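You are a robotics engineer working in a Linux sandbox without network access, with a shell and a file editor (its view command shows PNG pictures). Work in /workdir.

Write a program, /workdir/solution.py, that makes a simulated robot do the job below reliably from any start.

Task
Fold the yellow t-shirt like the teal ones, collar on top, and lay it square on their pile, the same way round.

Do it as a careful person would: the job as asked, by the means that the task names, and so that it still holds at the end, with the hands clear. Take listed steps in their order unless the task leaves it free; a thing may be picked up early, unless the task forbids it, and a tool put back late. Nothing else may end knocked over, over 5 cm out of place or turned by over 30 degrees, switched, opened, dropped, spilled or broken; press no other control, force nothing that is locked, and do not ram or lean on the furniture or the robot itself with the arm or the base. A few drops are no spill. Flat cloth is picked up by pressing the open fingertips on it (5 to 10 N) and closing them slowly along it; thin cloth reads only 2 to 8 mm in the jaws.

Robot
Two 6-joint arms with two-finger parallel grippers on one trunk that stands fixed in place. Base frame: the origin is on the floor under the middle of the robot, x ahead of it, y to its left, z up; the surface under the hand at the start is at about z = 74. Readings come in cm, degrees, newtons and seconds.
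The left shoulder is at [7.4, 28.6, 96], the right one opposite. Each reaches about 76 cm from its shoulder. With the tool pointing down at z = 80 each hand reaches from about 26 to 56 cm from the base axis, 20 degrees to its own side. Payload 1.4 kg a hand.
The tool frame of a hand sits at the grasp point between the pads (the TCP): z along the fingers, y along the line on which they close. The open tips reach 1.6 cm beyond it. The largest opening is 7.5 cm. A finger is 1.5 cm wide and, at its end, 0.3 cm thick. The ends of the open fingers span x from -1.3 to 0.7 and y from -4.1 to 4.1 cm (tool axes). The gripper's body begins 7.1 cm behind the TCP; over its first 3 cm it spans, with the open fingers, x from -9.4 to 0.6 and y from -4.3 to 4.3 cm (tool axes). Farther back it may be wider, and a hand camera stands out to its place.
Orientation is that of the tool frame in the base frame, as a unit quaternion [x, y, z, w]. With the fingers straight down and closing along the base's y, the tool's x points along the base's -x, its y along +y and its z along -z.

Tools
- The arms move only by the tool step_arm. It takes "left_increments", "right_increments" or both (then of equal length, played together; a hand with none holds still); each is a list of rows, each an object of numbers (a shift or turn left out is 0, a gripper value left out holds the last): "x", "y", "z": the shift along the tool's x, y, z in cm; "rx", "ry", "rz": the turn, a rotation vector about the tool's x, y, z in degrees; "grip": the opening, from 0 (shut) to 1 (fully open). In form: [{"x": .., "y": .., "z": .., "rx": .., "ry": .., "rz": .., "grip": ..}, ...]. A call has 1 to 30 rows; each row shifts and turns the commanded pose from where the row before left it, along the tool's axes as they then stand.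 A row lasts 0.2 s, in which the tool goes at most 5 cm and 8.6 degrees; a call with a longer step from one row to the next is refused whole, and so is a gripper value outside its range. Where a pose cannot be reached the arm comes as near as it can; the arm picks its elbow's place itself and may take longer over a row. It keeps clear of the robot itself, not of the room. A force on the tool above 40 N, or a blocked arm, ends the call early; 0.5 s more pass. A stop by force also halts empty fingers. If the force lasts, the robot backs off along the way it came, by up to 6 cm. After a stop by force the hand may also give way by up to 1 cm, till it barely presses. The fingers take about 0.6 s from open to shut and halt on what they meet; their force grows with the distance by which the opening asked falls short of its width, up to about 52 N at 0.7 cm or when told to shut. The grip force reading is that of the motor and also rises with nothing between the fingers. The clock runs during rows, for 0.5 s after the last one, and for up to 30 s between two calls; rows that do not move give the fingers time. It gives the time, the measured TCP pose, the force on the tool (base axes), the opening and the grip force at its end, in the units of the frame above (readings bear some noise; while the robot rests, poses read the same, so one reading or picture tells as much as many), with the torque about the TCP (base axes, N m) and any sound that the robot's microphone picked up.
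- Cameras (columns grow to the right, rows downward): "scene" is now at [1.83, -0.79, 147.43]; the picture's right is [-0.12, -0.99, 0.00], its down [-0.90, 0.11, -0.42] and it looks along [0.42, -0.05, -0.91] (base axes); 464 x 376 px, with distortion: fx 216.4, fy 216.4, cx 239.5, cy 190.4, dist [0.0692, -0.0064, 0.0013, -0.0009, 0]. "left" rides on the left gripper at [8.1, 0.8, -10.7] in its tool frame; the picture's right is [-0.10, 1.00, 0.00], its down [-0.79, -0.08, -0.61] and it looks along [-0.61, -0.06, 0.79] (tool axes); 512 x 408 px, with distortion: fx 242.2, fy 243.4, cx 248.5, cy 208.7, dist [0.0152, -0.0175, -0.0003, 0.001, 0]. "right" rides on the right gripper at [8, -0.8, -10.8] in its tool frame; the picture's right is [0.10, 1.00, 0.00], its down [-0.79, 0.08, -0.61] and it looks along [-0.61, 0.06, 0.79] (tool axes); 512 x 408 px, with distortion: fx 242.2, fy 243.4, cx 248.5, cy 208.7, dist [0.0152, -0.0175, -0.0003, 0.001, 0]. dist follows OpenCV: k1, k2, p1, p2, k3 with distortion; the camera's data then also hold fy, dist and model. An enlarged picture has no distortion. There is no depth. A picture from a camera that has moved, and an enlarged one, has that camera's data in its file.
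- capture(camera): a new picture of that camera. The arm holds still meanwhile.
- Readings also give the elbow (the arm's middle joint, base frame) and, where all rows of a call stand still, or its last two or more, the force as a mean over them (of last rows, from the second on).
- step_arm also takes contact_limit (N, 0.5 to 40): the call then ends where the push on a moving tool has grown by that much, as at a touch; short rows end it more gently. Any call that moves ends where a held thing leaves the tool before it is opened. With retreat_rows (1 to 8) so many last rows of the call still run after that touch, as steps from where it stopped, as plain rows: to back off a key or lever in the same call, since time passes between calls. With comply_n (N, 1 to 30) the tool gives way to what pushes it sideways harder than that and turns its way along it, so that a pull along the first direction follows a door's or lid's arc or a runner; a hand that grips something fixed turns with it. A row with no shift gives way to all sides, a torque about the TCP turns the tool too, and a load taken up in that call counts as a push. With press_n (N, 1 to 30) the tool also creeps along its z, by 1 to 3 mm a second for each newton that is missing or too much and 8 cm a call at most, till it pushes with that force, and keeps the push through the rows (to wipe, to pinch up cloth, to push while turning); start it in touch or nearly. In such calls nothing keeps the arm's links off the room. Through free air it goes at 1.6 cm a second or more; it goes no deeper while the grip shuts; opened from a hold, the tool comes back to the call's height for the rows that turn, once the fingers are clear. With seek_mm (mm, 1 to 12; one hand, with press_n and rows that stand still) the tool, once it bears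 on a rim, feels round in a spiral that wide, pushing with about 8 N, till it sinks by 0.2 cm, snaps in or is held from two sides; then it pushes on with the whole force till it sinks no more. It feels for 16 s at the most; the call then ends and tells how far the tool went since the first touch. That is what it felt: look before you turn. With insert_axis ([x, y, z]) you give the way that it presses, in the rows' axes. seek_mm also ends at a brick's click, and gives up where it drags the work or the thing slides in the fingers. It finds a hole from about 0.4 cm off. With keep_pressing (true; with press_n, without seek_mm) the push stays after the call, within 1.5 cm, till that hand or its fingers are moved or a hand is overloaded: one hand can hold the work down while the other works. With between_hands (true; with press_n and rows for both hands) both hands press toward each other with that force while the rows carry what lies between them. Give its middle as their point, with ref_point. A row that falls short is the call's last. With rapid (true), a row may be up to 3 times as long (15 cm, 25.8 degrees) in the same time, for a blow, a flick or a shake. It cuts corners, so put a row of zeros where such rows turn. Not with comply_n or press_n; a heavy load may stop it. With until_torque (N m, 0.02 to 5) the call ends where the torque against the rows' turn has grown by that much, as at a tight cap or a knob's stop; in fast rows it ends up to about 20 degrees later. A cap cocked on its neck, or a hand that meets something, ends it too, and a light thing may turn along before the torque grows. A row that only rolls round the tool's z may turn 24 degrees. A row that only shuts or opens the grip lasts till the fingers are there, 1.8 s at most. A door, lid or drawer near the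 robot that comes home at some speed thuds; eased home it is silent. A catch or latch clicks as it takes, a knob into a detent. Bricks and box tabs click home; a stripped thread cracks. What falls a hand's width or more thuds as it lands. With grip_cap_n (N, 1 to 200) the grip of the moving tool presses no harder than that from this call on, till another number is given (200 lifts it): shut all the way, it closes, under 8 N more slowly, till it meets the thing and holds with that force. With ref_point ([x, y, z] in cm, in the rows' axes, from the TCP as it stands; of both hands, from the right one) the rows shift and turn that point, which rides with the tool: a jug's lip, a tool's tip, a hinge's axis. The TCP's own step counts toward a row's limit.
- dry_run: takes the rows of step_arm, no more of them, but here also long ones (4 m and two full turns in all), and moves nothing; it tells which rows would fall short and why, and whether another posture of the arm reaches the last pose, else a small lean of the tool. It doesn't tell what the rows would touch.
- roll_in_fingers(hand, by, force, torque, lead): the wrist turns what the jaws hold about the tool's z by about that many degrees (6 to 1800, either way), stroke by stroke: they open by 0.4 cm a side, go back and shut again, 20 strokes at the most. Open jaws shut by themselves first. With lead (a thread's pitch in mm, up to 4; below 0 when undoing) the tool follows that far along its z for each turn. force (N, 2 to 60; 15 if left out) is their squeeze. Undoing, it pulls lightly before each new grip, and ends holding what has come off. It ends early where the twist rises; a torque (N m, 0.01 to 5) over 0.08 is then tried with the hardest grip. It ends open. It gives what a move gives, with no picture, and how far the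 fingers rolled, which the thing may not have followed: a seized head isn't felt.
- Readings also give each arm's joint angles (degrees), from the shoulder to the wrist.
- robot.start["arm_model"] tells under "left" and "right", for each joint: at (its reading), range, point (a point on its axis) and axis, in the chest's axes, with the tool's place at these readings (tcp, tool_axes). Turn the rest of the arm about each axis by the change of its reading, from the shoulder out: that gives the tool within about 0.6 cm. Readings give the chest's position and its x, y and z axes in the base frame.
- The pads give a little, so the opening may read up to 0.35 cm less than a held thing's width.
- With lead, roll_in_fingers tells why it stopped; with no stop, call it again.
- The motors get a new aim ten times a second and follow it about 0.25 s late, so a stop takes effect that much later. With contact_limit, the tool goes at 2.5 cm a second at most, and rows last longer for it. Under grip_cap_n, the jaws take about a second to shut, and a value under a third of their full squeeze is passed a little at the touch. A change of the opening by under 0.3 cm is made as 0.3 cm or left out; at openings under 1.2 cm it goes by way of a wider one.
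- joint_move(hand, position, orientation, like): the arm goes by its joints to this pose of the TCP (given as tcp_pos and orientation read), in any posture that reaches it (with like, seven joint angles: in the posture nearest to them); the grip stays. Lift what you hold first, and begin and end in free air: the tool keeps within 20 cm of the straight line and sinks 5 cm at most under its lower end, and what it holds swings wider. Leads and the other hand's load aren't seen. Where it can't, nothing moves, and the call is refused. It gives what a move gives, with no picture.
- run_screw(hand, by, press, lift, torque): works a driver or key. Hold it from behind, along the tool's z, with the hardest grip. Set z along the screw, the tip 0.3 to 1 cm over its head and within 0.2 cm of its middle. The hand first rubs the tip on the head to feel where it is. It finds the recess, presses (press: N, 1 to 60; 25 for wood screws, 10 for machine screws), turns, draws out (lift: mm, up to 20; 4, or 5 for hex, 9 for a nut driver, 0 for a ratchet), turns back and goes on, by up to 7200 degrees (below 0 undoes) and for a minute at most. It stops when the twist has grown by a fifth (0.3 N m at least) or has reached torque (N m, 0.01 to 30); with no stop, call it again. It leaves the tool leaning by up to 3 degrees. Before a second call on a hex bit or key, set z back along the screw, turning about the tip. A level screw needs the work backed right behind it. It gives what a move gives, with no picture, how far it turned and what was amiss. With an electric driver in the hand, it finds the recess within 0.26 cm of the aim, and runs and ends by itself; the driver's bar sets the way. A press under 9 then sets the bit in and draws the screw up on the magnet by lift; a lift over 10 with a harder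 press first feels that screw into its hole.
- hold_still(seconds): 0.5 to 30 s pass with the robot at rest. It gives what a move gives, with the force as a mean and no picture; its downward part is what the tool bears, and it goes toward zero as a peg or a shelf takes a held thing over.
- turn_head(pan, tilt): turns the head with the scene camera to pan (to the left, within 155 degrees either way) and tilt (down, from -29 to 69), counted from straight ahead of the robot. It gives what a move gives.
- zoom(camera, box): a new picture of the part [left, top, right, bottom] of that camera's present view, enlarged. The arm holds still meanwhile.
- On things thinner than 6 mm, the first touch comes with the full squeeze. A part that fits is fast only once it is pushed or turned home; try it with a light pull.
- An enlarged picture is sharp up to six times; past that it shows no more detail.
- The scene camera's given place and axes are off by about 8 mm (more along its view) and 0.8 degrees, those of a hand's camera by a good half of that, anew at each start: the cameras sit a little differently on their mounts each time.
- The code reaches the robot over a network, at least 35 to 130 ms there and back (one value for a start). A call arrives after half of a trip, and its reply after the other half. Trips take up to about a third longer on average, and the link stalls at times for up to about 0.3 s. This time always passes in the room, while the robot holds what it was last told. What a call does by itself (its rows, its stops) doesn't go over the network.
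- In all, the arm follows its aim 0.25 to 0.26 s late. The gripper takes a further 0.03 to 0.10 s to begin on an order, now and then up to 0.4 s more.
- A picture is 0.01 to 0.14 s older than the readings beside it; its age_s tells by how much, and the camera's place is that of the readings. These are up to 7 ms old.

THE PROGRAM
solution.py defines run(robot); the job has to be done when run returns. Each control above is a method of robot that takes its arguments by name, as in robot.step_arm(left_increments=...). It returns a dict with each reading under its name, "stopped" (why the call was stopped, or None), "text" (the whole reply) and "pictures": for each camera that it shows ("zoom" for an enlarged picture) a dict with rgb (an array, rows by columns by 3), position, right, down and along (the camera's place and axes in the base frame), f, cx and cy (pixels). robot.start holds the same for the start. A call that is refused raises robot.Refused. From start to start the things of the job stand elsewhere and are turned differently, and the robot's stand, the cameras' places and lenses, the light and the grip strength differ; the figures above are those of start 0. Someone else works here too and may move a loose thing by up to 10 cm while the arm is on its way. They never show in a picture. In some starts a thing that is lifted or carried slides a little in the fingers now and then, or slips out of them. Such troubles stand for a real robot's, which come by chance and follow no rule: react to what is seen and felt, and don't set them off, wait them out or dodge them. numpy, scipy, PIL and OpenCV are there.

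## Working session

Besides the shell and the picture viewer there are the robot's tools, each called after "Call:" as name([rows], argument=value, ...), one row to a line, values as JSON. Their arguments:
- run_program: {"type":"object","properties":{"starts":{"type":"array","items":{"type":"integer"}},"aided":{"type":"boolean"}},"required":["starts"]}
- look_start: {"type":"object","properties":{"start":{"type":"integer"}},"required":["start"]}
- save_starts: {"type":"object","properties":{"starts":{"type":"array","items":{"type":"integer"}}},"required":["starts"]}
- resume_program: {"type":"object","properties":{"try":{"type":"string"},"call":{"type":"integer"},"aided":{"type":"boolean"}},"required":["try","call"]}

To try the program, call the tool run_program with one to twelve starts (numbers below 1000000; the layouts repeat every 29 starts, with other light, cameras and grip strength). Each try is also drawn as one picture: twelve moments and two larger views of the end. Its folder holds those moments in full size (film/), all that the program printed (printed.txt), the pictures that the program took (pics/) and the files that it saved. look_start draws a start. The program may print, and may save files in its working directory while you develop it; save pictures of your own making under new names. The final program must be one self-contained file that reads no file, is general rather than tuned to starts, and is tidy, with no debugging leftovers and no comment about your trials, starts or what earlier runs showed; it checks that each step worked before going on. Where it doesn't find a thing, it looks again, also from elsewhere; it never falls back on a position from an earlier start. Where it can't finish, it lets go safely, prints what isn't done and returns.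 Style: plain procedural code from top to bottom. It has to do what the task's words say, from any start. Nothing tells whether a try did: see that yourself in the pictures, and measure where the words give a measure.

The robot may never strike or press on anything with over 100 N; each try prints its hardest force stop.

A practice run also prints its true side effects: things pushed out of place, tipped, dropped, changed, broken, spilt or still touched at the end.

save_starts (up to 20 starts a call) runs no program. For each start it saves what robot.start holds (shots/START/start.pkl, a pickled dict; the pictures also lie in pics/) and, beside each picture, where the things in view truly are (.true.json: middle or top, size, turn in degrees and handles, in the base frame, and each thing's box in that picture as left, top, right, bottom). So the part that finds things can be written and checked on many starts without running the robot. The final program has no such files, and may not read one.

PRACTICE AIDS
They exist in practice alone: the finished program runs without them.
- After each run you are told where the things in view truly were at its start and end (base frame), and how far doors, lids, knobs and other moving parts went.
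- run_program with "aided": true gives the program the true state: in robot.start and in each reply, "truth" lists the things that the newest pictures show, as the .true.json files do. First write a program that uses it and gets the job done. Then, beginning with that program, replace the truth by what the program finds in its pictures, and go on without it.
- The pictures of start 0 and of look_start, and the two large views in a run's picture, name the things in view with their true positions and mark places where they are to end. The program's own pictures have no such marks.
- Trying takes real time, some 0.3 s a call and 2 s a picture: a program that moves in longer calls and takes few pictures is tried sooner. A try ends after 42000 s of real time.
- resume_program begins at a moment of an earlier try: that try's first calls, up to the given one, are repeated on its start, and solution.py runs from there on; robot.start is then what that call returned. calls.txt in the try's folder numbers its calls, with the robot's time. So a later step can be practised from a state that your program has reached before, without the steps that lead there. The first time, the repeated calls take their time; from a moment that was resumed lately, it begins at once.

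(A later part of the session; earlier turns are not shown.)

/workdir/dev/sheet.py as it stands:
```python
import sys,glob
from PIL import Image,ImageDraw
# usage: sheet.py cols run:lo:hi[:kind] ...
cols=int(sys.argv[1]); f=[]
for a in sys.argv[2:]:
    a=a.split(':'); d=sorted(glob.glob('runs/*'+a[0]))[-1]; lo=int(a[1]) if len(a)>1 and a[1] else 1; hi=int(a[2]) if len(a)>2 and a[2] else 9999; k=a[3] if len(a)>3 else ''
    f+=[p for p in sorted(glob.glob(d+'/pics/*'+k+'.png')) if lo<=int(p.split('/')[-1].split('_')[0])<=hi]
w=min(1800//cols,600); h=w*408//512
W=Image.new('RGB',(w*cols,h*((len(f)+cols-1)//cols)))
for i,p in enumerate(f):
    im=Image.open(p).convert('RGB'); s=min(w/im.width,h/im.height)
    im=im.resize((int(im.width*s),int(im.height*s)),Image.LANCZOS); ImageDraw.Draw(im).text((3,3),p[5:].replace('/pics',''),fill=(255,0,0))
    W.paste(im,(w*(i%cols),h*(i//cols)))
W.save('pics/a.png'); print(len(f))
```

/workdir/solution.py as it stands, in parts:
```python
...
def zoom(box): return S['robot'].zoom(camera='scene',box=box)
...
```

View /workdir/pics/a.png

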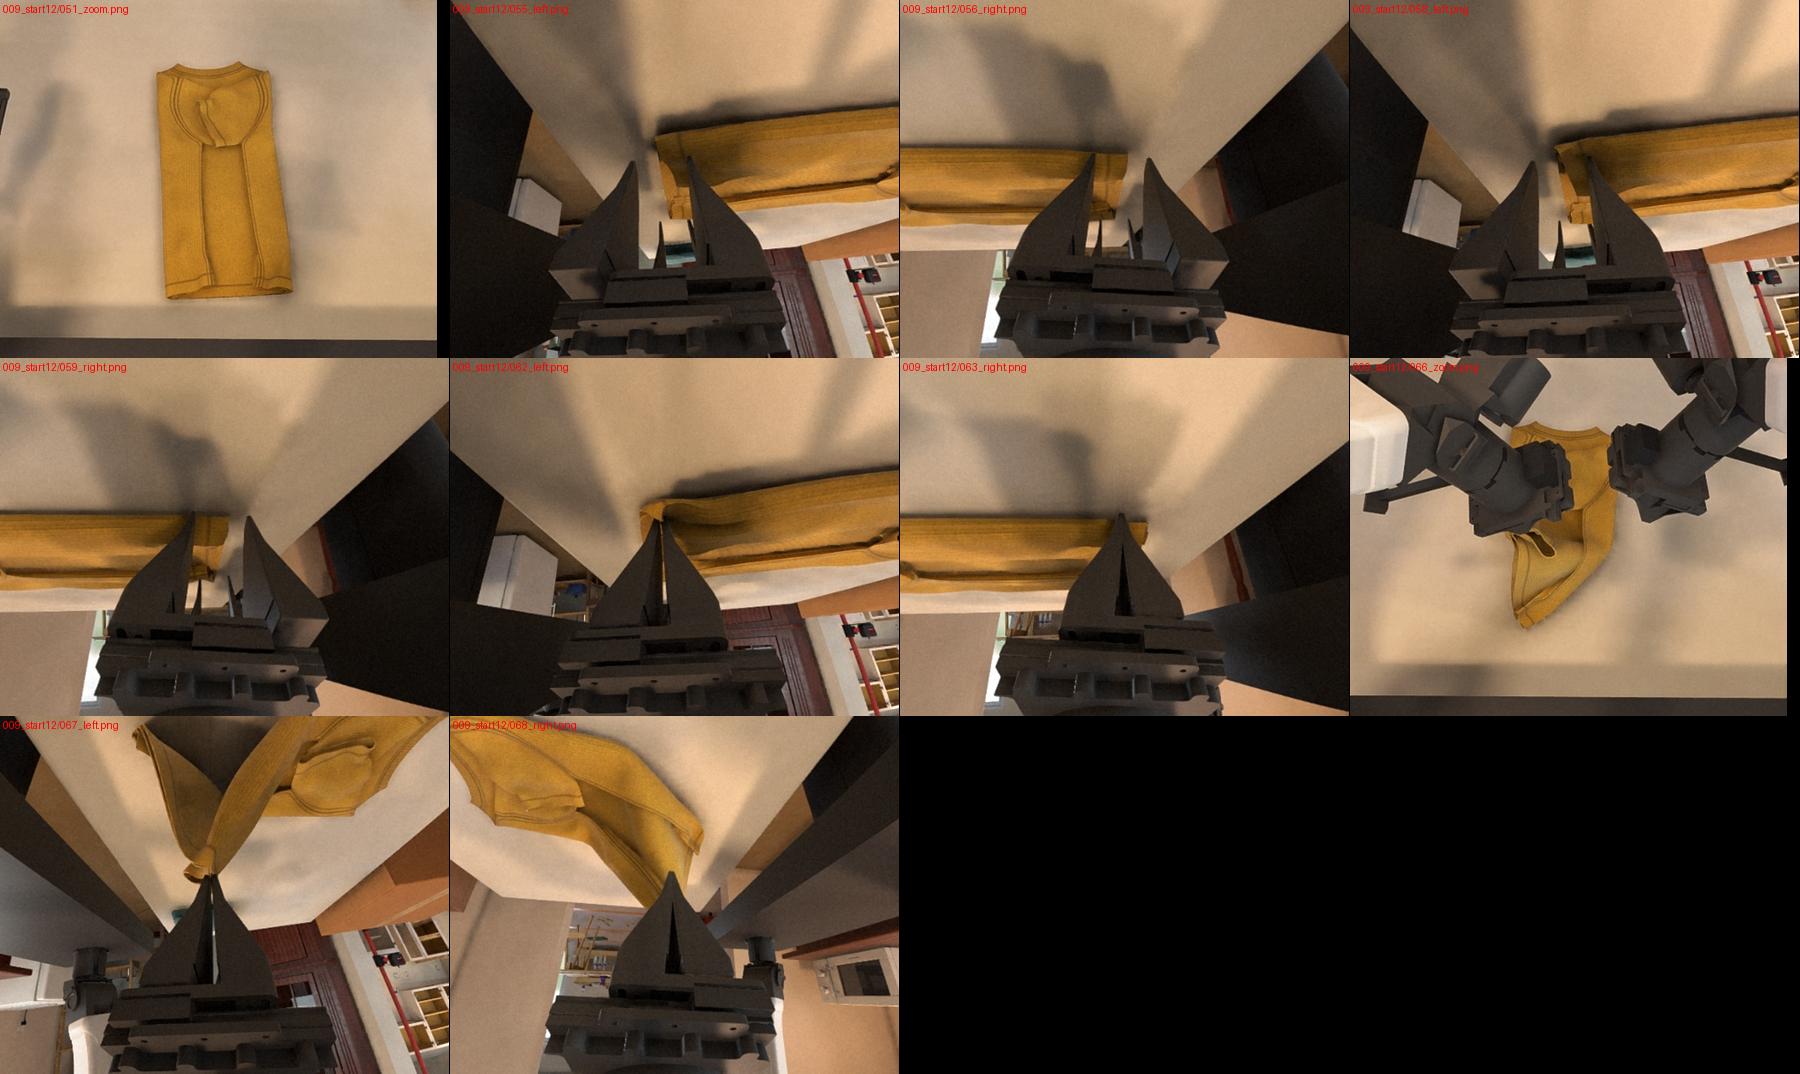

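```bash
cd /workdir; mkdir -p src; cat > src/a_base.py <<'EOF'
"""Fold the yellow t-shirt and lay it, collar up, on the pile of teal ones."""
import cv2
import numpy as np
from scipy import ndimage, optimize
from scipy.spatial.transform import Rotation

HANDS = ("left", "right")
SIDE = {"left": 1, "right": -1}
UP = np.array([0.0, 0.0, 1.0])
TABLE = 74.0
TIP = np.array([-0.3, 0.0, 1.6])  # middle of the fingertips, in the tool frame
FULL_OPENING = 7.5
CELL = 0.2
MAP_X, MAP_Y = np.meshgrid(np.arange(8, 92, CELL), np.arange(-85, 60, CELL), indexing="ij")

state = {}


class Trouble(Exception):
    """A step did not go as planned."""


# ---------------------------------------------------------------- geometry
# A pose is (fingertip position, tool axes); a frame is (origin, heading).


def unit(heading):
    return np.array([np.cos(np.radians(heading)), np.sin(np.radians(heading)), 0.0])


def heading_of(vector):
    return np.degrees(np.arctan2(vector[1], vector[0]))


def turn(vector):
    return Rotation.from_rotvec(np.radians(vector)).as_matrix()


def turn_between(a, b):
    return np.degrees(Rotation.from_matrix(a.T @ b).as_rotvec())


def blend(a, b, t):
    return a @ turn(turn_between(a, b) * t)


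def leaning(lean, toward):
    return turn(lean * unit(toward - 90))


def tool(yaw, lean=0, toward=0):
    """Tool axes: fingers down, turned by yaw, then pointed by lean toward a heading."""
    return leaning(lean, toward) @ turn(yaw * UP) @ np.diag([-1.0, 1.0, -1.0])


def place(frame, u, v, height=0.0):
    """The point u along and v to the left in a frame, so high over the table."""
    origin, heading = frame
    return np.array([origin[0], origin[1], TABLE + height]) + u * unit(heading) + v * unit(heading + 90)


def local(frame, points):
    origin, heading = frame
    return (np.asarray(points)[..., :2] - origin[:2]) @ np.array([unit(heading)[:2], unit(heading + 90)[:2]]).T


def joints(hand, pose):
    """The arm's joint angles at a pose, and the length by which it could stretch further."""
    tip, axes = pose
    side = SIDE[hand]
    wrist = tip - axes @ (TIP + [4.41, 0, 16.64]) - [6, 30 * side, 96]
    azimuth = heading_of(wrist)
    out, across, fingers = unit(azimuth), unit(azimuth + 90), axes[:, 2]
    link = fingers - across * (fingers @ across)
    link /= np.linalg.norm(link)
    ahead, above = (wrist - 7.39 * link) @ out - 2, (wrist - 7.39 * link)[2]
    span, upper, fore = np.hypot(ahead, above), 26.4, 25.22
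    a = np.degrees(np.arccos(np.clip((upper**2 + span**2 - fore**2) / (2 * upper * span), -1, 1)))
    b = np.degrees(np.arccos(np.clip((fore**2 + span**2 - upper**2) / (2 * fore * span), -1, 1)))
    shoulder, elbow = 90 - heading_of((ahead, above)) - a, 13.75 + a + b
    pitch = 180 - heading_of((-link[2], link @ out)) - shoulder - elbow
    swing = 90 + side * np.degrees(np.arcsin(fingers @ across))
    front = np.cross(link, across)
    roll = side * heading_of((-axes[:, 0] @ front, axes[:, 0] @ np.cross(fingers, front)))
    return np.array([-side * azimuth, shoulder, elbow, pitch, swing, roll]), upper + fore - span


def in_reach(hand, pose):
    angles, slack = joints(hand, pose)
    return slack > 1.0 and angles[2] < 170 and abs(angles[3]) < 85 and abs(angles[4] - 90) < 84 and abs(angles[5]) < 115

EOF
cat > src/b_move.py <<'EOF'

# ------------------------------------------------------------------ motion


def reading(hand, name):
    return state["reading"][f"{hand}_{name}"]


def measured(hand):
    axes = Rotation.from_quat(reading(hand, "orientation")).as_matrix()
    return np.array(reading(hand, "tcp_pos")) + axes @ TIP, axes


def rows_along(hand, path):
    """Rows for step_arm through (tip, axes) or (tip, axes, opening), from the hand's present aim."""
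    rows, (tip, axes) = [], state["aim"][hand]
    for next_tip, next_axes, *opening in path:
        shift = axes.T @ (next_tip - next_axes @ TIP - tip + axes @ TIP)
        row = dict(zip(("x", "y", "z", "rx", "ry", "rz"), map(float, [*shift, *turn_between(axes, next_axes)])))
        if opening:
            row["grip"] = float(opening[0]) / FULL_OPENING
        rows.append(row)
        tip, axes = next_tip, next_axes
    return rows


def feasible(paths):
    rows = {f"{hand}_increments": rows_along(hand, path) for hand, path in paths.items()}
    text = state["robot"].dry_run(**rows)["text"]
    note("   dry:", text[:300].replace("\n", " | "))  #DBG
    return "fall short" not in text


def play(paths, **options):
    """Run the hands' paths together; raise Trouble where they are stopped or fall short."""
    for first in range(0, len(next(iter(paths.values()))), 30):
        part = {hand: path[first:first + 30] for hand, path in paths.items()}
        rows = {f"{hand}_increments": rows_along(hand, path) for hand, path in part.items()}
        state["reading"] = state["robot"].step_arm(**rows, **options)
        fault = state["reading"]["stopped"]
        log(part)  #DBG
        for hand, path in part.items():
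            (tip, axes), (true_tip, true_axes) = path[-1][:2], measured(hand)
            if "press_n" in options:
                sunk = (true_tip - tip) @ axes[:, 2] + max(0.0, reading(hand, "wrist_force")[2]) / 14
                tip = tip + sunk * axes[:, 2]
            if np.linalg.norm(tip - true_tip) > 2 or np.linalg.norm(turn_between(axes, true_axes)) > 5:
                fault = fault or f"the {hand} hand fell short of its aim"
            state["aim"][hand] = tip, axes
        if fault:
            state["aim"].update({hand: measured(hand) for hand in part})
            raise Trouble(fault)


def line(start, end, count, *opening):
    return [(start[0] + (end[0] - start[0]) * t, blend(start[1], end[1], t), *opening) for t in np.arange(1, count + 1) / count]


def route(stops, *opening, step=4.0):
    """Straight paths from the present aims through stops, each a pose for every moving hand."""
    paths, last = {hand: [] for hand in stops[0]}, state["aim"]
    for stop in stops:
        count = 1
        for hand, (tip, axes) in stop.items():
            angle = np.linalg.norm(turn_between(last[hand][1], axes))
            count = max(count, int(np.ceil(max(np.linalg.norm(tip - last[hand][0]) / step, angle / 8.3))))
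        for hand in stop:
            paths[hand] += line(last[hand], stop[hand], count, *opening)
        last = stop
    return paths


def shifted(poses, shift):
    return {hand: (pose[0] + shift, pose[1]) for hand, pose in poses.items()}


def aims(hands=HANDS):
    return {hand: state["aim"][hand] for hand in hands}


def park():
    """Lift the hands and take them out of the head camera's view of the work."""
    lifted = {hand: (tip + max(0.0, TABLE + 12 - tip[2]) * UP, axes) for hand, (tip, axes) in aims().items()}
    aside = {hand: (np.array([33, 29 * SIDE[hand], TABLE + 16]), tool(0)) for hand in HANDS}
    play(route([lifted, aside], step=4.6))

EOF
cat > src/c_see.py <<'EOF'

# ------------------------------------------------------------------ vision
# The head camera's pictures are laid out as maps of the table. Each hand camera then
# tells where its fingertips are on that map, which takes out the errors of both.


def project(picture, points):
    rays = np.asarray(points, float) - picture["position"]
    depth = np.maximum(rays @ picture["along"], 1e-3)
    x, y = rays @ picture["right"] / depth, rays @ picture["down"] / depth
    k1, k2, p1, p2, k3 = picture.get("dist", np.zeros(5))
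    r2 = np.minimum(x * x + y * y, 3)
    radial = 1 + r2 * (k1 + r2 * (k2 + r2 * k3))
    x, y = x * radial + 2 * p1 * x * y + p2 * (r2 + 2 * x * x), y * radial + p1 * (r2 + 2 * y * y) + 2 * p2 * x * y
    return np.stack([picture["cx"] + picture["f"] * x, picture["cy"] + picture.get("fy", picture["f"]) * y], -1)


def rays_of(picture, pixels):
    lens = np.array([[picture["f"], 0, picture["cx"]], [0, picture.get("fy", picture["f"]), picture["cy"]], [0, 0, 1]])
    dist = np.array(picture.get("dist", np.zeros(5)))
    flat = cv2.undistortPoints(np.array(pixels, float).reshape(-1, 1, 2), lens, dist).reshape(-1, 2)
    return flat[:, :1] * picture["right"] + flat[:, 1:] * picture["down"] + picture["along"]


def colours(picture):
    hsv = cv2.cvtColor(cv2.GaussianBlur(picture["rgb"], (0, 0), 0.8), cv2.COLOR_RGB2HSV)
    hue, saturation, value = hsv[..., 0], hsv[..., 1], hsv[..., 2]
    yellow = (hue >= 11) & (hue <= 32) & (saturation > 138) & (value > 35)
    teal = (hue >= 65) & (hue <= 105) & (saturation > 70) & (value > 25)
    return {"yellow": yellow, "teal": teal, "pale": ~yellow & ~teal & (value > 95)}


def on_map(picture, mask, height):
    pixels = project(picture, np.stack([MAP_X, MAP_Y, np.full_like(MAP_X, TABLE + height)], -1)).astype("f4")
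    return cv2.remap(mask.astype("f4"), pixels[..., 0], pixels[..., 1], cv2.INTER_LINEAR) > 0.5


def largest(mask):
    labels, count = ndimage.label(ndimage.binary_opening(mask, iterations=2))
    return ndimage.binary_fill_holes(labels == 1 + np.argmax(np.bincount(labels.ravel(), minlength=2)[1:]))


def cells(mask):
    return np.c_[MAP_X[mask], MAP_Y[mask]]


def distance_field(mask):
    outside, inside = (cv2.distanceTransform(m.astype("u1"), cv2.DIST_L2, cv2.DIST_MASK_PRECISE) for m in (~mask, mask))
    return np.where(mask, 0.5 - inside, outside - 0.5).astype(float) * CELL


def sample(grid, points):
    index = [(points[..., 0] - MAP_X[0, 0]) / CELL, (points[..., 1] - MAP_Y[0, 0]) / CELL]
    return ndimage.map_coordinates(grid, index, order=1, mode="nearest")


def zoom_on(centre, half):
    scene = state["scene"]
    corners = project(scene, [[centre[0] + a, centre[1] + b, TABLE + 1] for a in (-half, half) for b in (-half, half)])
    size = scene["rgb"].shape[1::-1]
    box = [*np.clip(corners.min(0), 0, size), *np.clip(corners.max(0), 0, size)]
    return state["robot"].zoom(camera="scene", box=[int(edge) for edge in box])["pictures"]["zoom"]


def shirt_map(centre, half=27, height=0.4):
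    picture = zoom_on(centre, half)
    return largest(on_map(picture, colours(picture)["yellow"], height))


def extent(points, axis, low, high):
    """The ends, along one axis, of the points that lie between low and high on the other."""
    band = points[(points[:, 1 - axis] > min(low, high)) & (points[:, 1 - axis] < max(low, high)), axis]
    if len(band) < 20:
        raise Trouble("the cloth is not where its outline should be")
    return np.percentile(band, [0.5, 99.5]) + [-0.15, 0.15]


def square_frame(mask, heading):
    """Frame (middle of the near edge, heading), length and width of a roughly oblong shape."""
    points = cells(mask)
    if len(points) < 1000:
        raise Trouble("the cloth is not in view")
    frame = points.mean(0), heading
    for _ in range(4):
        inside = local(frame, points)
        near, far = extent(inside, 0, -7, 7)
        along = np.linspace(near + 3.5, far - 5, 10)
        edges = np.array([extent(inside, 1, u - 0.5, u + 0.5) for u in along])
        slope, middle = np.polyfit(along, edges.mean(1), 1)
        frame = place(frame, 0, middle), frame[1] + np.degrees(np.arctan(slope))
    return (place(frame, near, 0), frame[1]), far - near, np.median(edges[:, 1] - edges[:, 0])


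def mount_error(picture, pose, gap):
    """How far a hand camera sits from its given place (tool axes), from where it shows the fingertips."""
    tip, axes = pose
    bright = np.log(cv2.GaussianBlur(picture["rgb"][..., 0].astype("f4"), (0, 0), 0.8) + 10)
    bright += 0.4 * colours(picture)["yellow"].astype("f4")
    score, kernel, fade = 0, np.ones((7, 7), "u1"), np.exp(-np.arange(41) / 14)[:, None]
    for s in (-1, 1):
        wedge = np.zeros((41, 61), "u1")
        cv2.fillPoly(wedge, [np.array([[30 + s * a, b] for a, b in ((-2, 10), (-5, 22), (-4, 40), (20, 40), (2, 10))])], 1)
        outer, inner = (cv2.dilate(wedge, kernel) - wedge) * fade, (wedge - cv2.erode(wedge, kernel)) * fade
        u, v = project(picture, tip + axes @ [0.9, s * (gap / 2 + 0.15), 0])
        patch = cv2.getRectSubPix(bright, (111, 91), (u, v + 10))
        match = cv2.matchTemplate(patch, (outer / outer.sum() - inner / inner.sum()).astype("f4"), cv2.TM_CCORR)
        score = score + ndimage.maximum_filter(match, 3)
    down, right = np.array(np.unravel_index(np.argmax(cv2.GaussianBlur(score, (0, 0), 1.5)), score.shape)) - 25
    depth = (tip - picture["position"]) @ picture["along"]
    return -axes.T @ (right * np.array(picture["right"]) + down * np.array(picture["down"])) * depth / picture["f"]


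def rim_pixels(picture, colour, pose, gap):
    """Pixels of a hand camera's picture where cloth of that colour borders on the table."""
    tip, axes = pose
    masks = colours(picture)
    labels, _ = ndimage.label(ndimage.binary_opening(masks[colour], iterations=2))
    cloth = (np.bincount(labels.ravel()) > 1500)[labels] & (labels > 0)
    table = ndimage.binary_dilation(ndimage.binary_opening(masks["pale"], iterations=3), iterations=5)
    rim = (cloth & ~ndimage.binary_erosion(cloth, border_value=1) & table).astype("u1")
    finger = np.array([[1.3, -0.4, 0.3], [1.3, 0.7, 0.3], [-0.7, -0.4, 0.3], [-4.7, -0.4, -6.6], [0.3, -0.5, -6.6], [0.3, 4, -6.6], [-4.7, 4, -6.6]])
    for s in (-1, 1):
        corners = project(picture, tip + (finger + [0, gap / 2, 0]) * [1, s, 1] @ axes.T)
        cv2.fillConvexPoly(rim, cv2.convexHull(corners.astype("i4")), 0)
    rim[int(project(picture, tip - 6.1 * axes[:, 2])[1]):] = 0
    return np.argwhere(rim)[::3, ::-1]


def locate_hand(hand, mask, colour="yellow", height=0.4):
    """Update the offset between a hand's readings and the map, by laying its camera's view on the map."""
    picture = dict(state["robot"].capture(camera=hand)["pictures"][hand])
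    (tip, axes), gap = measured(hand), reading(hand, "finger_gap")
    state["mounts"][hand].append(mount_error(picture, (tip, axes), gap))
    picture["position"] = picture["position"] + axes @ np.median(state["mounts"][hand], axis=0)
    pixels = rim_pixels(picture, colour, (tip, axes), gap)
    if len(pixels) < 30:
        return False
    field = distance_field(mask)

    def hits(error, rays):
        tilt = turn(error[3:])
        eye, rays = tip + error[:3] + tilt @ (picture["position"] - tip), rays @ tilt.T
        return eye + rays * (TABLE + height - eye[2]) / np.minimum(rays[:, 2:], -0.05)

    rays = rays_of(picture, pixels)
    reach = np.linalg.norm((hits(np.zeros(6), rays) - tip)[:, :2], axis=1)
    rays, noise = rays[reach < 28], 0.15 + 0.015 * reach[reach < 28]
    if len(rays) < 30:
        return False
    expected, spread = np.r_[state["offset"][hand], 0, 0, 0], np.array([1.2, 1.2, 0.4, 2.5, 2.5, 3])

    def misfit(error, scale):
        off = sample(field, hits(error, rays)) / noise / scale
        return np.r_[0.5 * scale * np.sign(off) * np.sqrt(np.log1p(off**2)), (error - expected) / spread * max(1, scale / 2)]

    error = expected
    for scale in (8, 3, 1.5):
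        error = optimize.least_squares(misfit, error, args=(scale,), x_scale=spread, max_nfev=20).x
    share = np.mean(np.abs(sample(field, hits(error, rays))) < 2 * noise)
    note("   locate", hand, error.round(2), "share %.2f" % share, len(rays), state["mounts"][hand][-1].round(2))  #DBG
    keep("loc", picture=picture, tip=tip, axes=axes, gap=gap, mask=mask, colour=colour, height=height, error=error, expected=expected, hand=hand)  #DBG
    if share < 0.7 or np.abs((error - expected) / spread).max() > 3.2:
        return False
    state["offset"][hand] = np.array([error[0], error[1], 0.0])
    return True

EOF
cat > src/dbg.py <<'EOF'

import time, pickle, sys, traceback  #DBG
np.set_printoptions(suppress=True)
T0 = time.time()
def note(*a):
    with open('log.txt', 'a') as f: print(*a, file=f)
def keep(name, **k):
    state['n'] = state.get('n', 0) + 1
    pickle.dump(k, open('k%02d_%s.pkl' % (state['n'], name), 'wb'))
def log(part):
    r = state['reading']; tag = sys._getframe(2).f_code.co_name
    for h, path in part.items():
        p, R = measured(h)
        note('%5.0f %5.1f' % (time.time() - T0, r['clock']), tag, h[0], p.round(2), 'err', (p - path[-1][0]).round(2), '%.1fdeg' % np.linalg.norm(turn_between(R, path[-1][1])), 'F', r[h + '_wrist_force'], 'gap', r[h + '_finger_gap'], r[h + '_finger_force'], r['stopped'] or '')
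    for l in r['text'].split('\n'):
        if not l.startswith(('clock', 'left', 'right', 'chest', 'head')): note('     >', l)
def truth():
    for t in state['reading'].get('truth', []):
        note('   truth', {k: v for k, v in t.items() if k in ('centre', 'top_z', 'own_corners', 'neck', 'yaw', 'size', 'turn')})
def cap(*cs):
    for c in cs: state['robot'].capture(camera=c)
def begin(robot):
    state.update(robot=robot, reading=robot.start, mounts={h: [] for h in HANDS}, offset={h: np.zeros(3) for h in HANDS})
    if 'left_tcp_pos' not in robot.start: state['reading'] = robot.hold_still(seconds=0.5)
    state['scene'] = robot.capture(camera='scene')['pictures']['scene']
    state['aim'] = {h: measured(h) for h in HANDS}
EOF
cat > src/x1.py <<'EOF'

def on_readings(poses):
    return {hand: (tip - state["offset"][hand], axes) for hand, (tip, axes) in poses.items()}

def pinch(mask, grips, opening=3.5, bite=2.8, height=0.5):
    """grips: hand -> (point on the edge, inward direction, axes)"""
    spots = {hand: (edge + inward * (bite - opening / 2), axes) for hand, (edge, inward, axes) in grips.items()}
    play(route([shifted(on_readings(spots), 4.5 * UP)], opening, step=4.6))
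    for hand in grips:
        locate_hand(hand, mask, height=height)
    down = {hand: (tip + (0.3 + abs(axes[2, 0])) * UP, axes) for hand, (tip, axes) in on_readings(spots).items()}
    play(route([shifted(down, 2 * UP), down], step=1.5))
    for _ in range(3):
        before = {hand: measured(hand)[0][2] for hand in grips}
        play({hand: [pose] * 3 for hand, pose in aims(grips).items()}, press_n=7)
        if all(reading(hand, "wrist_force")[2] > 4 or before[hand] - measured(hand)[0][2] < 0.1 for hand in grips):
            break
    cap(*grips)
    count = int((opening - 1) / 0.75)
    gaps = [*np.linspace(opening, 1.0, count + 1)[1:], 0.0]
    play({hand: [(tip + grips[hand][1] * (opening - gap) / 2, axes, gap) for gap in gaps] for hand, (tip, axes) in aims(grips).items()}, press_n=7)
    cap(*grips)

def fold_in_half():
    mask = shirt_map([46, 0])
    frame, length, width = square_frame(mask, 0)
    heading = frame[1]; inside = local(frame, cells(mask))
    note('strip', frame, length, width); truth()
    sides = dict(zip(("right", "left"), extent(inside, 1, 1.5, 5)))
    grips = {}
    for hand in HANDS:
        v = sides[hand] - 3.3 * SIDE[hand]
        u = extent(inside, 0, v - 1, v + 1)[0]
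        inward = heading - 90 * SIDE[hand]
        grips[hand] = place(frame, u, v), unit(heading), tool(inward, 24, inward)
    note(grips)
    pinch(mask, grips)
    play(route([shifted(aims(), 4 * UP + 1.0 * unit(heading)), shifted(aims(), 19 * UP + 1.0 * unit(heading))], step=2.2))
    picture = zoom_on([44, 0], 22); cap(*HANDS); truth()
    seen = local(frame, cells(ndimage.binary_opening(on_map(picture, colours(picture)["yellow"], 0.4), iterations=2)))
    collar = extent(seen, 0, -8, 8)[1]
    fold, end = collar - 20.3, collar - 5.0
    note('collar', collar)
    start = {hand: local(frame, state["aim"][hand][0] + state["offset"][hand]) for hand in HANDS}
    def pose(hand, u, height, lean):
        return place(frame, u, start[hand][1], height) - state["offset"][hand], leaning(lean, heading + 180) @ grips[hand][2]
    lean = next((a for a in range(35, -30, -5) if all(in_reach(hand, pose(hand, end + 3, z, a)) for hand in HANDS for z in (2, 5))), -30)
    note('lean', lean)
    span = end - fold
    paths = {}
    for hand in HANDS:
        paths[hand] = line(state["aim"][hand], pose(hand, fold, span + 1.5, 0), 4)
        for t in np.arange(1, 13) / 12:
            u = fold + span * (np.sin(np.pi * t / 2) + t) / 2
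            paths[hand].append(pose(hand, u, 2.8 + (span - 1.3) * (np.cos(np.pi * t / 2) + 1 - t) / 2, lean * t * t))
    feasible(paths)
    play(paths); zoom_on([44, 0], 22); cap(*HANDS)
    paths = {hand: [(*pose(hand, end + a, 2.8 + b, lean - c), 2.0) for a, b, c in ((0.1, 0, 0), (0.3, 0, 0), (1, -0.1, 0), (1.8, -0.2, 0), (2.6, -0.2, 0), (3, 1.2, 0), (3, 4, 6), (2, 7, 12))] for hand in HANDS}
    feasible(paths)
    play(paths)
    play(route([shifted(aims(), 2 * UP - 6 * unit(heading))]))
    park()
    mask = shirt_map([44, 0], 18); note('packet', square_frame(mask, heading)); truth()

def run(robot):
    begin(robot)
    try: fold_in_half()
    except Trouble as e:
        print('trouble', e); zoom_on([44, 0], 27); cap(*HANDS)
EOF
cat > mk.sh <<'EOF'
cd /workdir; cat src/a_base.py src/dbg.py src/b_move.py src/c_see.py "$@" > solution.py; python3 -m py_compile solution.py
EOF
sh mk.sh src/x1.py
cat > dev/h.py <<'EOF'
import json,glob,os,sys
os.chdir('/workdir')
for f in ('a_base','dbg','b_move','c_see'): exec(open(f'src/{f}.py').read())
note=print
def keep(*a,**k): pass
def load(p):
    d={k:(np.array(v) if isinstance(v,list) else v) for k,v in json.load(open(p.replace('.png','.json'))).items()}
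    d['rgb']=cv2.imread(p)[...,::-1].copy(); return d
def top(pic,x0,x1,y0,y1,z=74.3,s=10,grid=5):
    X,Y=np.meshgrid(x1-np.arange(int((x1-x0)*s))/s,y1-np.arange(int((y1-y0)*s))/s,indexing='ij')
    uv=project(pic,np.stack([X,Y,X*0+z],-1)).astype('f4')
    im=cv2.remap(pic['rgb'],uv[...,0],uv[...,1],cv2.INTER_CUBIC)
    if grid:
        for x in range(int(np.ceil(x0/grid))*grid,int(x1)+1,grid):
            r=min(int((x1-x)*s),im.shape[0]-1); im[r,::4]=(0,0,255); cv2.putText(im,str(x),(0,r),0,.35,(255,0,0))
        for y in range(int(np.ceil(y0/grid))*grid,int(y1)+1,grid):
            c=min(int((y1-y)*s),im.shape[1]-1); im[::4,c]=(0,0,255); cv2.putText(im,str(y),(c,10),0,.35,(255,0,0))
    return im
EOF
python3 - <<'EOF'
exec(open('/workdir/dev/h.py').read())
for p in ('009_start12/pics/051_zoom','009_start19/pics/052_zoom'):
    pic=load(f'runs/{p}.png'); t=time.time(); m=largest(on_map(pic,colours(pic)['yellow'],.4)); print(square_frame(m,0),time.time()-t)
d=pickle.load(open('shots/0/start.pkl','rb')); state['reading']=d
for h in HANDS: print(joints(h,measured(h)),d[h+'_joint angles'])
EOF
```

```text
((array([24.89485293, -1.34190424, 74.        ]), np.float64(4.607247527956312)), np.float64(38.119951204364504), np.float64(17.16989712793321)) 0.17560648918151855
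((array([26.65506027,  2.1826188 , 74.        ]), np.float64(-6.763643493909107)), np.float64(38.60653880854727), np.float64(18.4085195205288)) 0.11936497688293457
(array([44.40891562, 18.01064905, 89.89023035, 71.9410669 , 89.67391696,
       44.18018257]), np.float64(10.9752929730968)) [44.4, 17.9, 0.0, 90.0, 71.9, 89.7, 44.2]
(array([24.98951714,  5.46956747, 94.30466561, 79.97667346, 89.73681895,
       24.99008923]), np.float64(12.230467522672534)) [25.1, 5.6, 0.0, 94.2, 80.1, 89.8, 25.1]
```

Call:
resume_program(try="009_start12", call=45, aided=true)

```text
start 12: the program ran to its end; ended at 72 s after 26 calls; force stops 0; side effects: none; picture: runs/010_start12/film.png
truly, at the start (base frame, cm): yellow t-shirt middle [42.2, -2.3, 74.2], its own corners (two of the hem, then the upper outer ends) [[21.5, -17.2, 74.2], [21.8, 13.0, 74.2], [52.5, 20.6, 74.3], [52.0, -25.5, 74.3]], the middle of its top edge [60.2, -2.5, 74.2], 100% lying open; folded teal t-shirt middle [32.2, -47.7, 77.0], turned -86.0 degrees; folded teal t-shirt middle [31.6, -47.3, 75.0], turned -89.0 degrees
truly, at the end (base frame, cm): yellow t-shirt middle [43.3, 0.1, 75.2], its own corners (two of the hem, then the upper outer ends) [[52.8, -2.8, 74.7], [52.2, 3.1, 74.6], [46.4, -4.1, 75.0], [46.3, 2.2, 75.8]], the middle of its top edge [53.3, 0.9, 74.2], 29% lying open; folded teal t-shirt middle [32.2, -47.7, 77.0], turned -86.0 degrees; folded teal t-shirt middle [31.6, -47.3, 75.0], turned -89.0 degrees
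```

```bash
cd /workdir; python3 dev/sheet.py 5 010_start12; cat runs/010_start12/log.txt | cut -c1-260; tail -28 runs/010_start12/calls.txt | tr '\n' ';'
```

```text
16
strip (array([24.90145571, -1.340147  , 74.        ]), np.float64(4.619500864472402)) 38.118813794545076 17.229297146586088
   truth {'centre': [44.6, 0.4, 74.7], 'top_z': 76.6, 'own_corners': [[25.6, -4.9, 74.9], [25.5, 1.2, 75.6], [55.3, -3.0, 75.5], [55.0, 3.1, 76.0]], 'neck': [62.1, 2.2, 74.2]}
   truth {'centre': [32.2, -47.7, 77.0], 'size': [18.0, 19.9, 2.0], 'yaw': -86.0}
   truth {'centre': [31.6, -47.3, 75.0], 'size': [18.0, 19.9, 2.0], 'yaw': -89.0}
{'left': (array([24.61804198,  3.91546659, 74.        ]), array([0.99675152, 0.08053818, 0.        ]), array([[-0.07357529,  0.99675152,  0.03275783],
       [ 0.91057783,  0.08053818, -0.40541537],
       [-0.40673664, -0.        , -0.91354546]])), 'right': (array([25.28523978, -6.53318256, 74.        ]), array([0.99675152, 0.08053818, 0.        ]), array([[ 0.07357529, -0.99675152, -0.03275783],
       [-0.91057783, -0.08053818,  0.40541537],
       [-0.40673664,  0.        , -0.91354546]]))}
 1170  53.5 pinch l [25.38  4.42 78.44] err [-0.28  0.42 -0.06] 0.4deg F [0.1, 0.6, -0.4] gap 3.5 0.1 
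 1170  53.5 pinch r [26.25 -6.75 79.04] err [-0.08 -0.3   0.54] 0.3deg F [0.0, -0.5, 0.0] gap 3.5 0.0 
   locate left [ 0.76 -0.56 -0.28  1.68 -1.42 -1.94] share 0.85 220 [0.05 0.5  0.07]
   locate right [ 0.3  -0.89 -0.39 -2.77  3.57 -3.62] share 0.73 128 [-0.07 -0.18 -0.04]
 1200  55.3 pinch l [24.97  4.83 74.75] err [0.06 0.28 0.04] 0.2deg F [-0.9, 0.6, 2.0] gap 3.5 0.1 
 1200  55.3 pinch r [26.   -5.64 75.29] err [-0.02 -0.08  0.58] 0.0deg F [0.1, -0.1, 0.6] gap 3.5 0.2 
 1241  56.5 pinch l [24.98  4.73 74.61] err [ 0.07  0.17 -0.1 ] 0.2deg F [-1.5, 1.7, 5.4] gap 3.5 0.1 
 1241  56.5 pinch r [26.02 -5.54 75.  ] err [-0.01  0.02  0.29] 0.2deg F [-2.5, -2.9, 9.3] gap 3.48 0.1 
 1300  58.0 pinch l [26.36  4.62 74.64] err [-0.3   0.09  0.3 ] 1.1deg F [-3.5, 1.1, 6.8] gap 0.36 50.1 
 1300  58.0 pinch r [27.36 -5.34 74.9 ] err [-0.39 -0.08  0.56] 1.0deg F [-0.6, -1.6, 4.9] gap 0.28 50.3 
 1389  60.5 fold_in_half l [27.79  4.8  93.49] err [0.12 0.26 0.3 ] 0.6deg F [-0.2, 1.2, -1.2] gap 0.36 49.9 
 1389  60.5 fold_in_half r [28.82 -5.28 93.77] err [ 0.05 -0.03  0.27] 0.2deg F [-1.2, -1.4, -0.7] gap 0.28 52.7 
   truth {'centre': [38.2, -0.3, 79.7], 'top_z': 94.9, 'own_corners': [[28.0, -4.7, 94.4], [27.2, 1.7, 94.8], [46.2, -4.1, 75.4], [45.9, 2.1, 75.9]], 'neck': [53.3, 1.0, 74.2]}
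   truth {'centre': [32.2, -47.7, 77.0], 'size': [18.0, 19.9, 2.0], 'yaw': -86.0}
   truth {'centre': [31.6, -47.3, 75.0], 'size': [18.0, 19.9, 2.0], 'yaw': -89.0}
collar 29.89258362972969
lean 0
   dry: every row is in reach
 1538  64.6 fold_in_half l [48.62  6.66 77.09] err [0.07 0.43 0.29] 0.4deg F [-0.8, 0.7, 1.1] gap 0.36 49.5 
 1538  64.6 fold_in_half r [49.71 -3.56 77.35] err [-0.11 -0.01  0.55] 0.2deg F [-3.4, -1.2, 0.3] gap 0.28 52.7 
   dry: every row is in reach
 1625  67.3 fold_in_half l [50.39  6.66 84.  ] err [-0.15  0.27  0.2 ] 0.5deg F [2.7, -1.8, -0.6] gap 2.04 0.0 
 1625  67.3 fold_in_half r [51.71 -3.36 84.14] err [-0.11  0.03  0.34] 0.3deg F [3.6, 1.4, -0.6] gap 1.98 0.1 
 1631  68.3 fold_in_half l [44.65  6.3  85.81] err [0.09 0.39 0.01] 0.5deg F [2.2, -0.6, -0.3] gap 2.04 0.0 
 1631  68.3 fold_in_half r [45.67 -3.94 86.09] err [-0.17 -0.07  0.29] 0.3deg F [2.7, 0.4, 0.7] gap 1.98 0.1 
 1647  71.6 park l [33.11 29.56 90.25] err [0.11 0.56 0.25] 0.5deg F [2.3, 0.2, 0.3] gap 2.04 0.2 
 1647  71.6 park r [ 32.83 -29.08  90.24] err [-0.17 -0.08  0.24] 0.3deg F [0.3, -0.5, -0.3] gap 1.98 0.0 
packet ((array([35.19263941, -0.51316951, 74.        ]), np.float64(2.7882356132142356)), np.float64(19.270228114363185), np.float64(17.72852171295019))
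   truth {'centre': [43.3, 0.1, 75.2], 'top_z': 78.0, 'own_corners': [[52.8, -2.8, 74.7], [52.2, 3.1, 74.6], [46.4, -4.1, 75.0], [46.3, 2.2, 75.8]], 'neck': [53.3, 0.9, 74.2]}
   truth {'centre': [32.2, -47.7, 77.0], 'size': [18.0, 19.9, 2.0], 'yaw': -86.0}
   truth {'centre': [31.6, -47.3, 75.0], 'size': [18.0, 19.9, 2.0], 'yaw': -89.0}
44 49.9 s step_arm;45 50.0 s zoom;46 50.2 s capture;47 50.2 s zoom;48 53.5 s step_arm;49 53.6 s capture;50 53.8 s capture;51 55.3 s step_arm;52 56.5 s step_arm;53 56.6 s capture;54 56.6 s capture;55 58.0 s step_arm;56 58.1 s capture;57 58.1 s capture;58 60.5 s step_arm;59 60.6 s zoom;60 60.6 s capture;61 60.7 s capture;62 60.9 s dry_run;63 64.6 s step_arm;64 64.7 s zoom;65 64.8 s capture;66 64.8 s capture;67 64.9 s dry_run;68 67.3 s step_arm;69 68.3 s step_arm;70 71.6 s step_arm;71 71.7 s zoom;
```

View /workdir/pics/a.png

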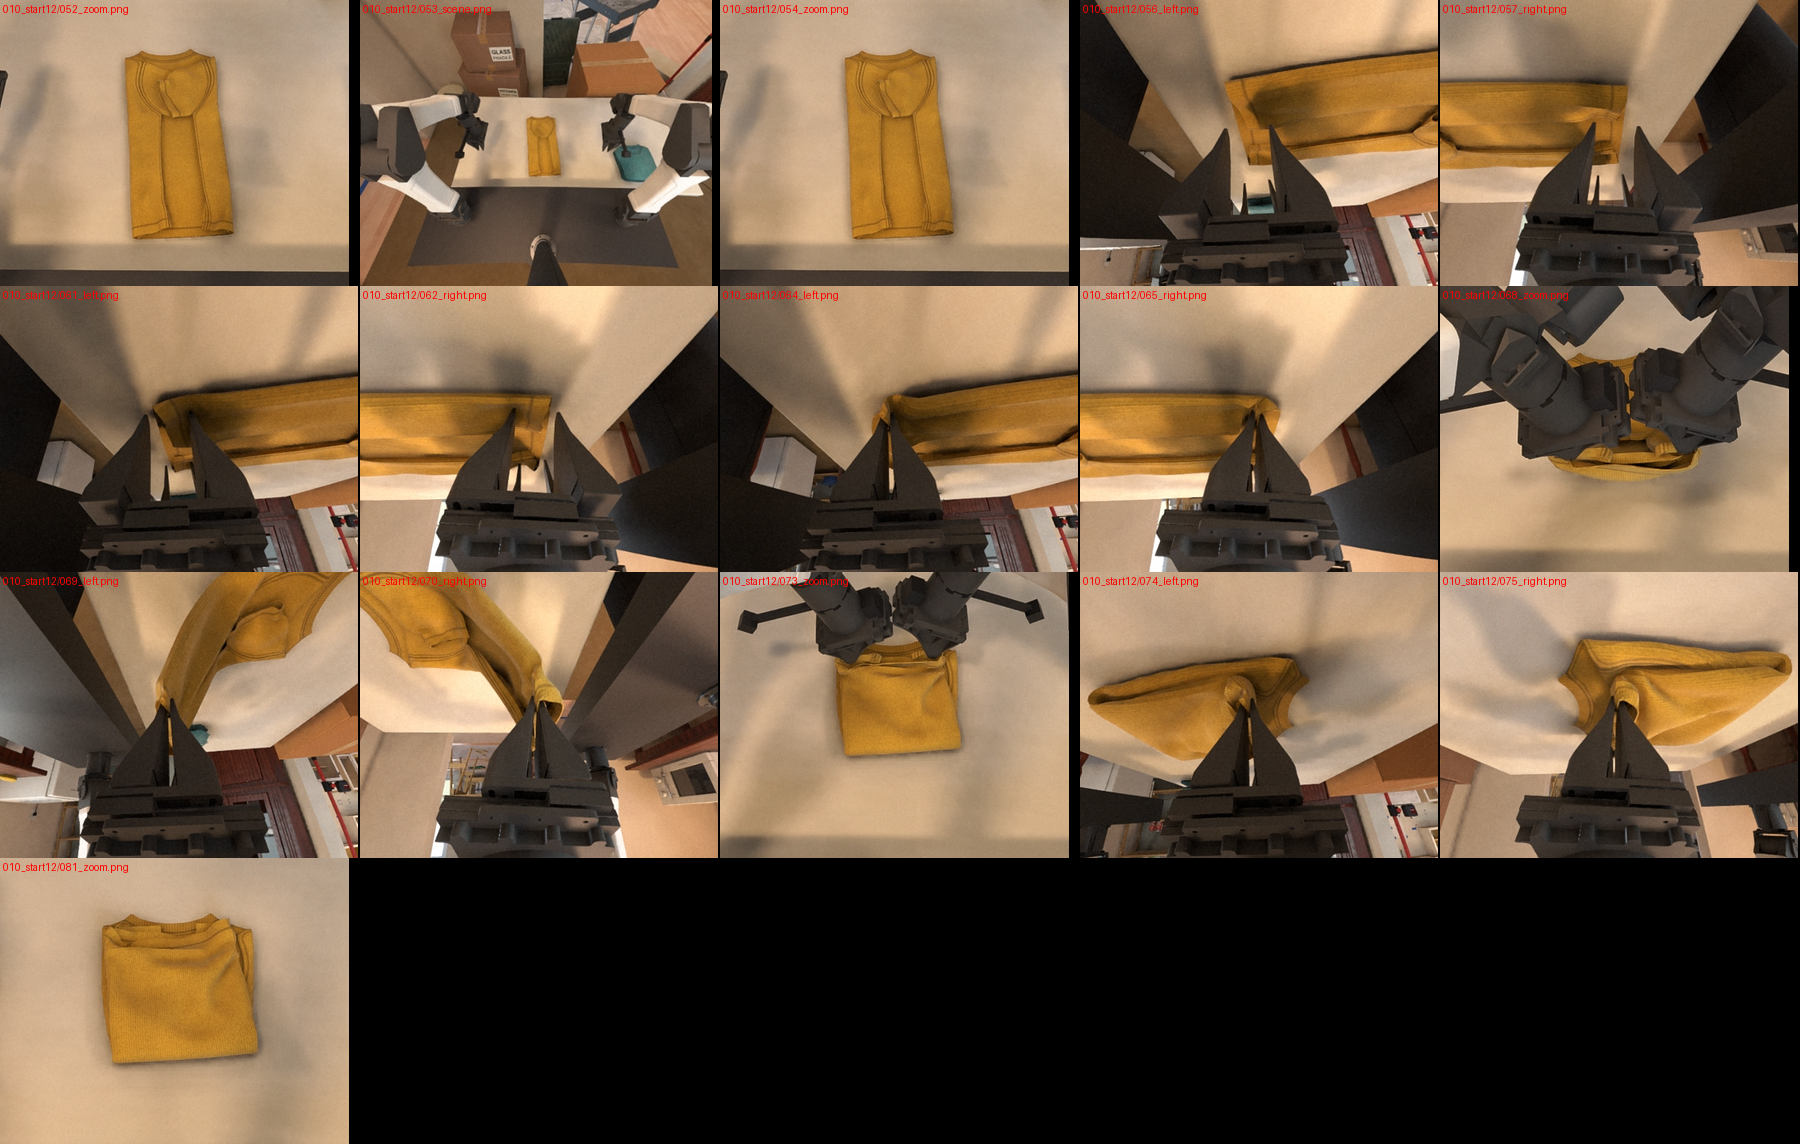

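```bash
cd /workdir; python3 - <<'EOF'
s=open('src/x1.py').read()
head=s[:s.index('def fold_in_half')]
open('src/xp.py','w').write(head)
EOF
cat > src/x2.py <<'EOF'
def probe():
    import re
    for y in (-30,-40,-48):
      for lean in (-20,0,20,35,50):
        lo,hi=12,30
        for k in range(5):
            x=(lo+hi)/2; R=tool(-90,lean,180)
            t=state['robot'].dry_run(right_increments=rows_along('right',[(np.array([36,y,88.]),R),(np.array([x,y,79.]),R)]))['text']
            if 'every row' in t: hi=x
            else: lo=x; why=t
        note('plate',y,lean,hi,why[30:130])
def carry():
    mask = shirt_map([44, 0], 18)
    frame, length, width = square_frame(mask, 0); heading=frame[1]
    probe()
    pile=(np.array([32.2,-47.7]),4.0)
    play(route([{'left':(np.array([40,30,84.]),tool(-90,40,-90))}]))
    pinch(mask, {'right':(place(frame,0,0),unit(heading),tool(heading+90))}, opening=4.0, bite=3.0, height=0.8)
    p,R=state['aim']['right']
    play(route([{'right':(p+3*UP+unit(heading),R)},{'right':(p+25*UP+14*unit(heading),R)}],step=2.5))
    zoom_on([50,0],22); cap(*HANDS); truth()
    T=lambda lean: tool(pile[1]-90,lean,pile[1]+180)
    a=place(pile,16,0,25)
    mid=((a+state['aim']['right'][0])/2,tool(0))
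    play(route([{'right':mid},{'right':(a,T(-15))}],step=3))
    zoom_on([45,-50],28); cap('right'); truth()
    paths=route([{'right':(place(pile,12,0,19),T(-10))},{'right':(place(pile,1,0,11),T(0))}],step=2)
    play(paths); zoom_on([36,-48],20); cap('right'); truth()
    paths=route([{'right':(place(pile,-5,0,6.8),T(15))},{'right':(place(pile,-8,0,5),T(20))}],step=1.5)
    feasible(paths)
    play(paths); zoom_on([36,-48],20); cap('right'); truth()
    p,R=state['aim']['right']; d=-unit(pile[1])
    play({'right':[(p+a*d+b*UP,R,3.0) for a,b in ((.1,0),(.2,0),(.4,0),(.8,.3),(.8,1.5),(.5,4),(0,7),(-1,10))]})
    cap('right')
    play(route([{'right':(np.array([38,-12,92.]),tool(-30))}],step=4.6))
    zoom_on([33,-48],15); truth()
    play(route([{'right':(place(pile,2,0,18),tool(0,15,180))}],step=4.6)); cap('right')
def run(robot):
    begin(robot)
    try: carry()
    except Trouble as e:
        print('trouble', e); zoom_on([40, -25], 35); cap(*HANDS)
EOF
sh mk.sh src/xp.py src/x2.py; python3 - <<'EOF'
exec(open('/workdir/dev/h.py').read())
pile=(np.array([32.2,-47.7]),4.0)
T=lambda lean: tool(pile[1]-90,lean,pile[1]+180)
for p in [(np.array([50,0,99.5]),tool(93)),(np.array([50,0,99.5]),tool(93,25,30)),(np.array([49,-23,99.5]),tool(0)),(place(pile,16,0,25),T(-15)),(place(pile,12,0,19),T(-10)),(place(pile,1,0,11),T(0)),(place(pile,-8,0,5),T(20)),(place(pile,-7,0,15),T(20)),(place(pile,2,0,18),tool(0,15,180)),(np.array([38,-12,92.]),tool(-30))]:
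    print(p[0],joints('right',p),in_reach('right',p))
print(joints('left',(np.array([40,30,84.]),tool(-90,40,-90))))
EOF
```

```text
[50.   0.  99.5] (array([ 37.91527682,  61.43222731,  13.75      , 104.81777269,
        90.        , -55.08472318]), np.float64(-9.296197071248045)) False
[50.   0.  99.5] (array([ 39.21928439,  46.74928251,  35.01054744,  73.52430726,
        93.88241714, -54.63164243]), np.float64(0.8854346235740422)) False
[ 49.  -23.   99.5] (array([  8.45165085,  57.44442719,  13.75      , 108.80557281,
        90.        ,   8.45165085]), np.float64(-2.5131702320038016)) False
[ 48.1610248  -46.58389642  99.        ] (array([-29.1096096 ,  34.96223027,  54.57169066,  77.81615653,
        81.87240985,  57.79276391]), np.float64(3.2391602279369067)) True
[ 44.1707686  -46.86292232  93.        ] (array([-30.96990161,  29.25389971,  76.2140486 ,  66.31018937,
        84.28813736,  55.44096372]), np.float64(7.4768095650161115)) True
[ 33.19756405 -47.63024353  85.        ] (array([-38.33140163,  21.85896047, 104.93469338,  53.20634614,
        90.        ,  47.66859837]), np.float64(15.488617463902536)) True
[ 24.2194876  -48.25805179  79.        ] (array([-41.55727575,  29.70103604, 112.34812217,  52.24834903,
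       104.13370681,  46.22428538]), np.float64(17.946154119605715)) True
[ 25.21705165 -48.18829532  89.        ] (array([-40.34534418,  21.06745255,  99.61142625,  73.91087815,
       103.83140629,  47.43374917]), np.float64(13.816432435234077)) True
[ 34.1951281  -47.56048705  92.        ] (array([-25.45796659,  35.75716927,  71.82623867,  86.01692219,
        96.38755416, -24.69549958]), np.float64(6.485156293712322)) False
[ 38. -12.  92.] (array([24.15170696, 26.61707737, 81.6179031 , 71.76501953, 90.        ,
       54.15170696]), np.float64(8.786768399338996)) True
(array([ -14.15672443,   27.39885971,  103.69663011,   60.50189039,
         51.44494299, -108.22515922]), np.float64(15.092629797655356))
```

```bash
cd /workdir; cat >> src/a_base.py <<'EOF'

def within_reach(hand, tip, axes):
    """The pose with its fingers pointed away from the shoulder as far as it takes to reach it."""
    outward = heading_of(tip - [6, 30 * SIDE[hand], 0])
    poses = [(tip, leaning(lean, outward) @ axes) for lean in range(0, 70, 2)]
    return next((pose for pose in poses if in_reach(hand, pose)), poses[0])

EOF
python3 - <<'EOF'
s=open('/workdir/src/x2.py').read()
s=s.replace("{'right':(p+25*UP+14*unit(heading),R)}","{'right':within_reach('right',p+24*UP+7*unit(heading),R)}")
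s=s.replace("mid=((a+state['aim']['right'][0])/2,tool(0))","mid=within_reach('right',(a+state['aim']['right'][0])/2,tool(0))")
s=s.replace("(place(pile,2,0,18),tool(0,15,180))","within_reach('right',place(pile,6,0,16),tool(0))")
s=s.replace("zoom_on([50,0],22)","zoom_on([50,0],25)")
open('/workdir/src/x2.py','w').write(s)
EOF
sh mk.sh src/xp.py src/x2.py
```

```text
(no output)
```

Call:
resume_program(try="010_start12", call=70, aided=true)

```text
start 12: the program ran to its end; ended at 109 s after 105 calls; force stops 0; side effects: none; picture: runs/011_start12/film.png
truly, at the start (base frame, cm): yellow t-shirt middle [42.2, -2.3, 74.2], its own corners (two of the hem, then the upper outer ends) [[21.5, -17.2, 74.2], [21.8, 13.0, 74.2], [52.5, 20.6, 74.3], [52.0, -25.5, 74.3]], the middle of its top edge [60.2, -2.5, 74.2], 100% lying open; folded teal t-shirt middle [32.2, -47.7, 77.0], turned -86.0 degrees; folded teal t-shirt middle [31.6, -47.3, 75.0], turned -89.0 degrees
truly, at the end (base frame, cm): yellow t-shirt middle [33.4, -46.6, 79.7], its own corners (two of the hem, then the upper outer ends) [[39.6, -38.9, 77.2], [40.5, -52.2, 78.2], [39.9, -42.6, 78.6], [39.3, -47.7, 78.3]], the middle of its top edge [41.7, -46.3, 77.6], 25% lying open; folded teal t-shirt middle [31.4, -47.7, 77.0], turned -86.0 degrees; folded teal t-shirt middle [30.8, -47.3, 75.0], turned -89.0 degrees
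```

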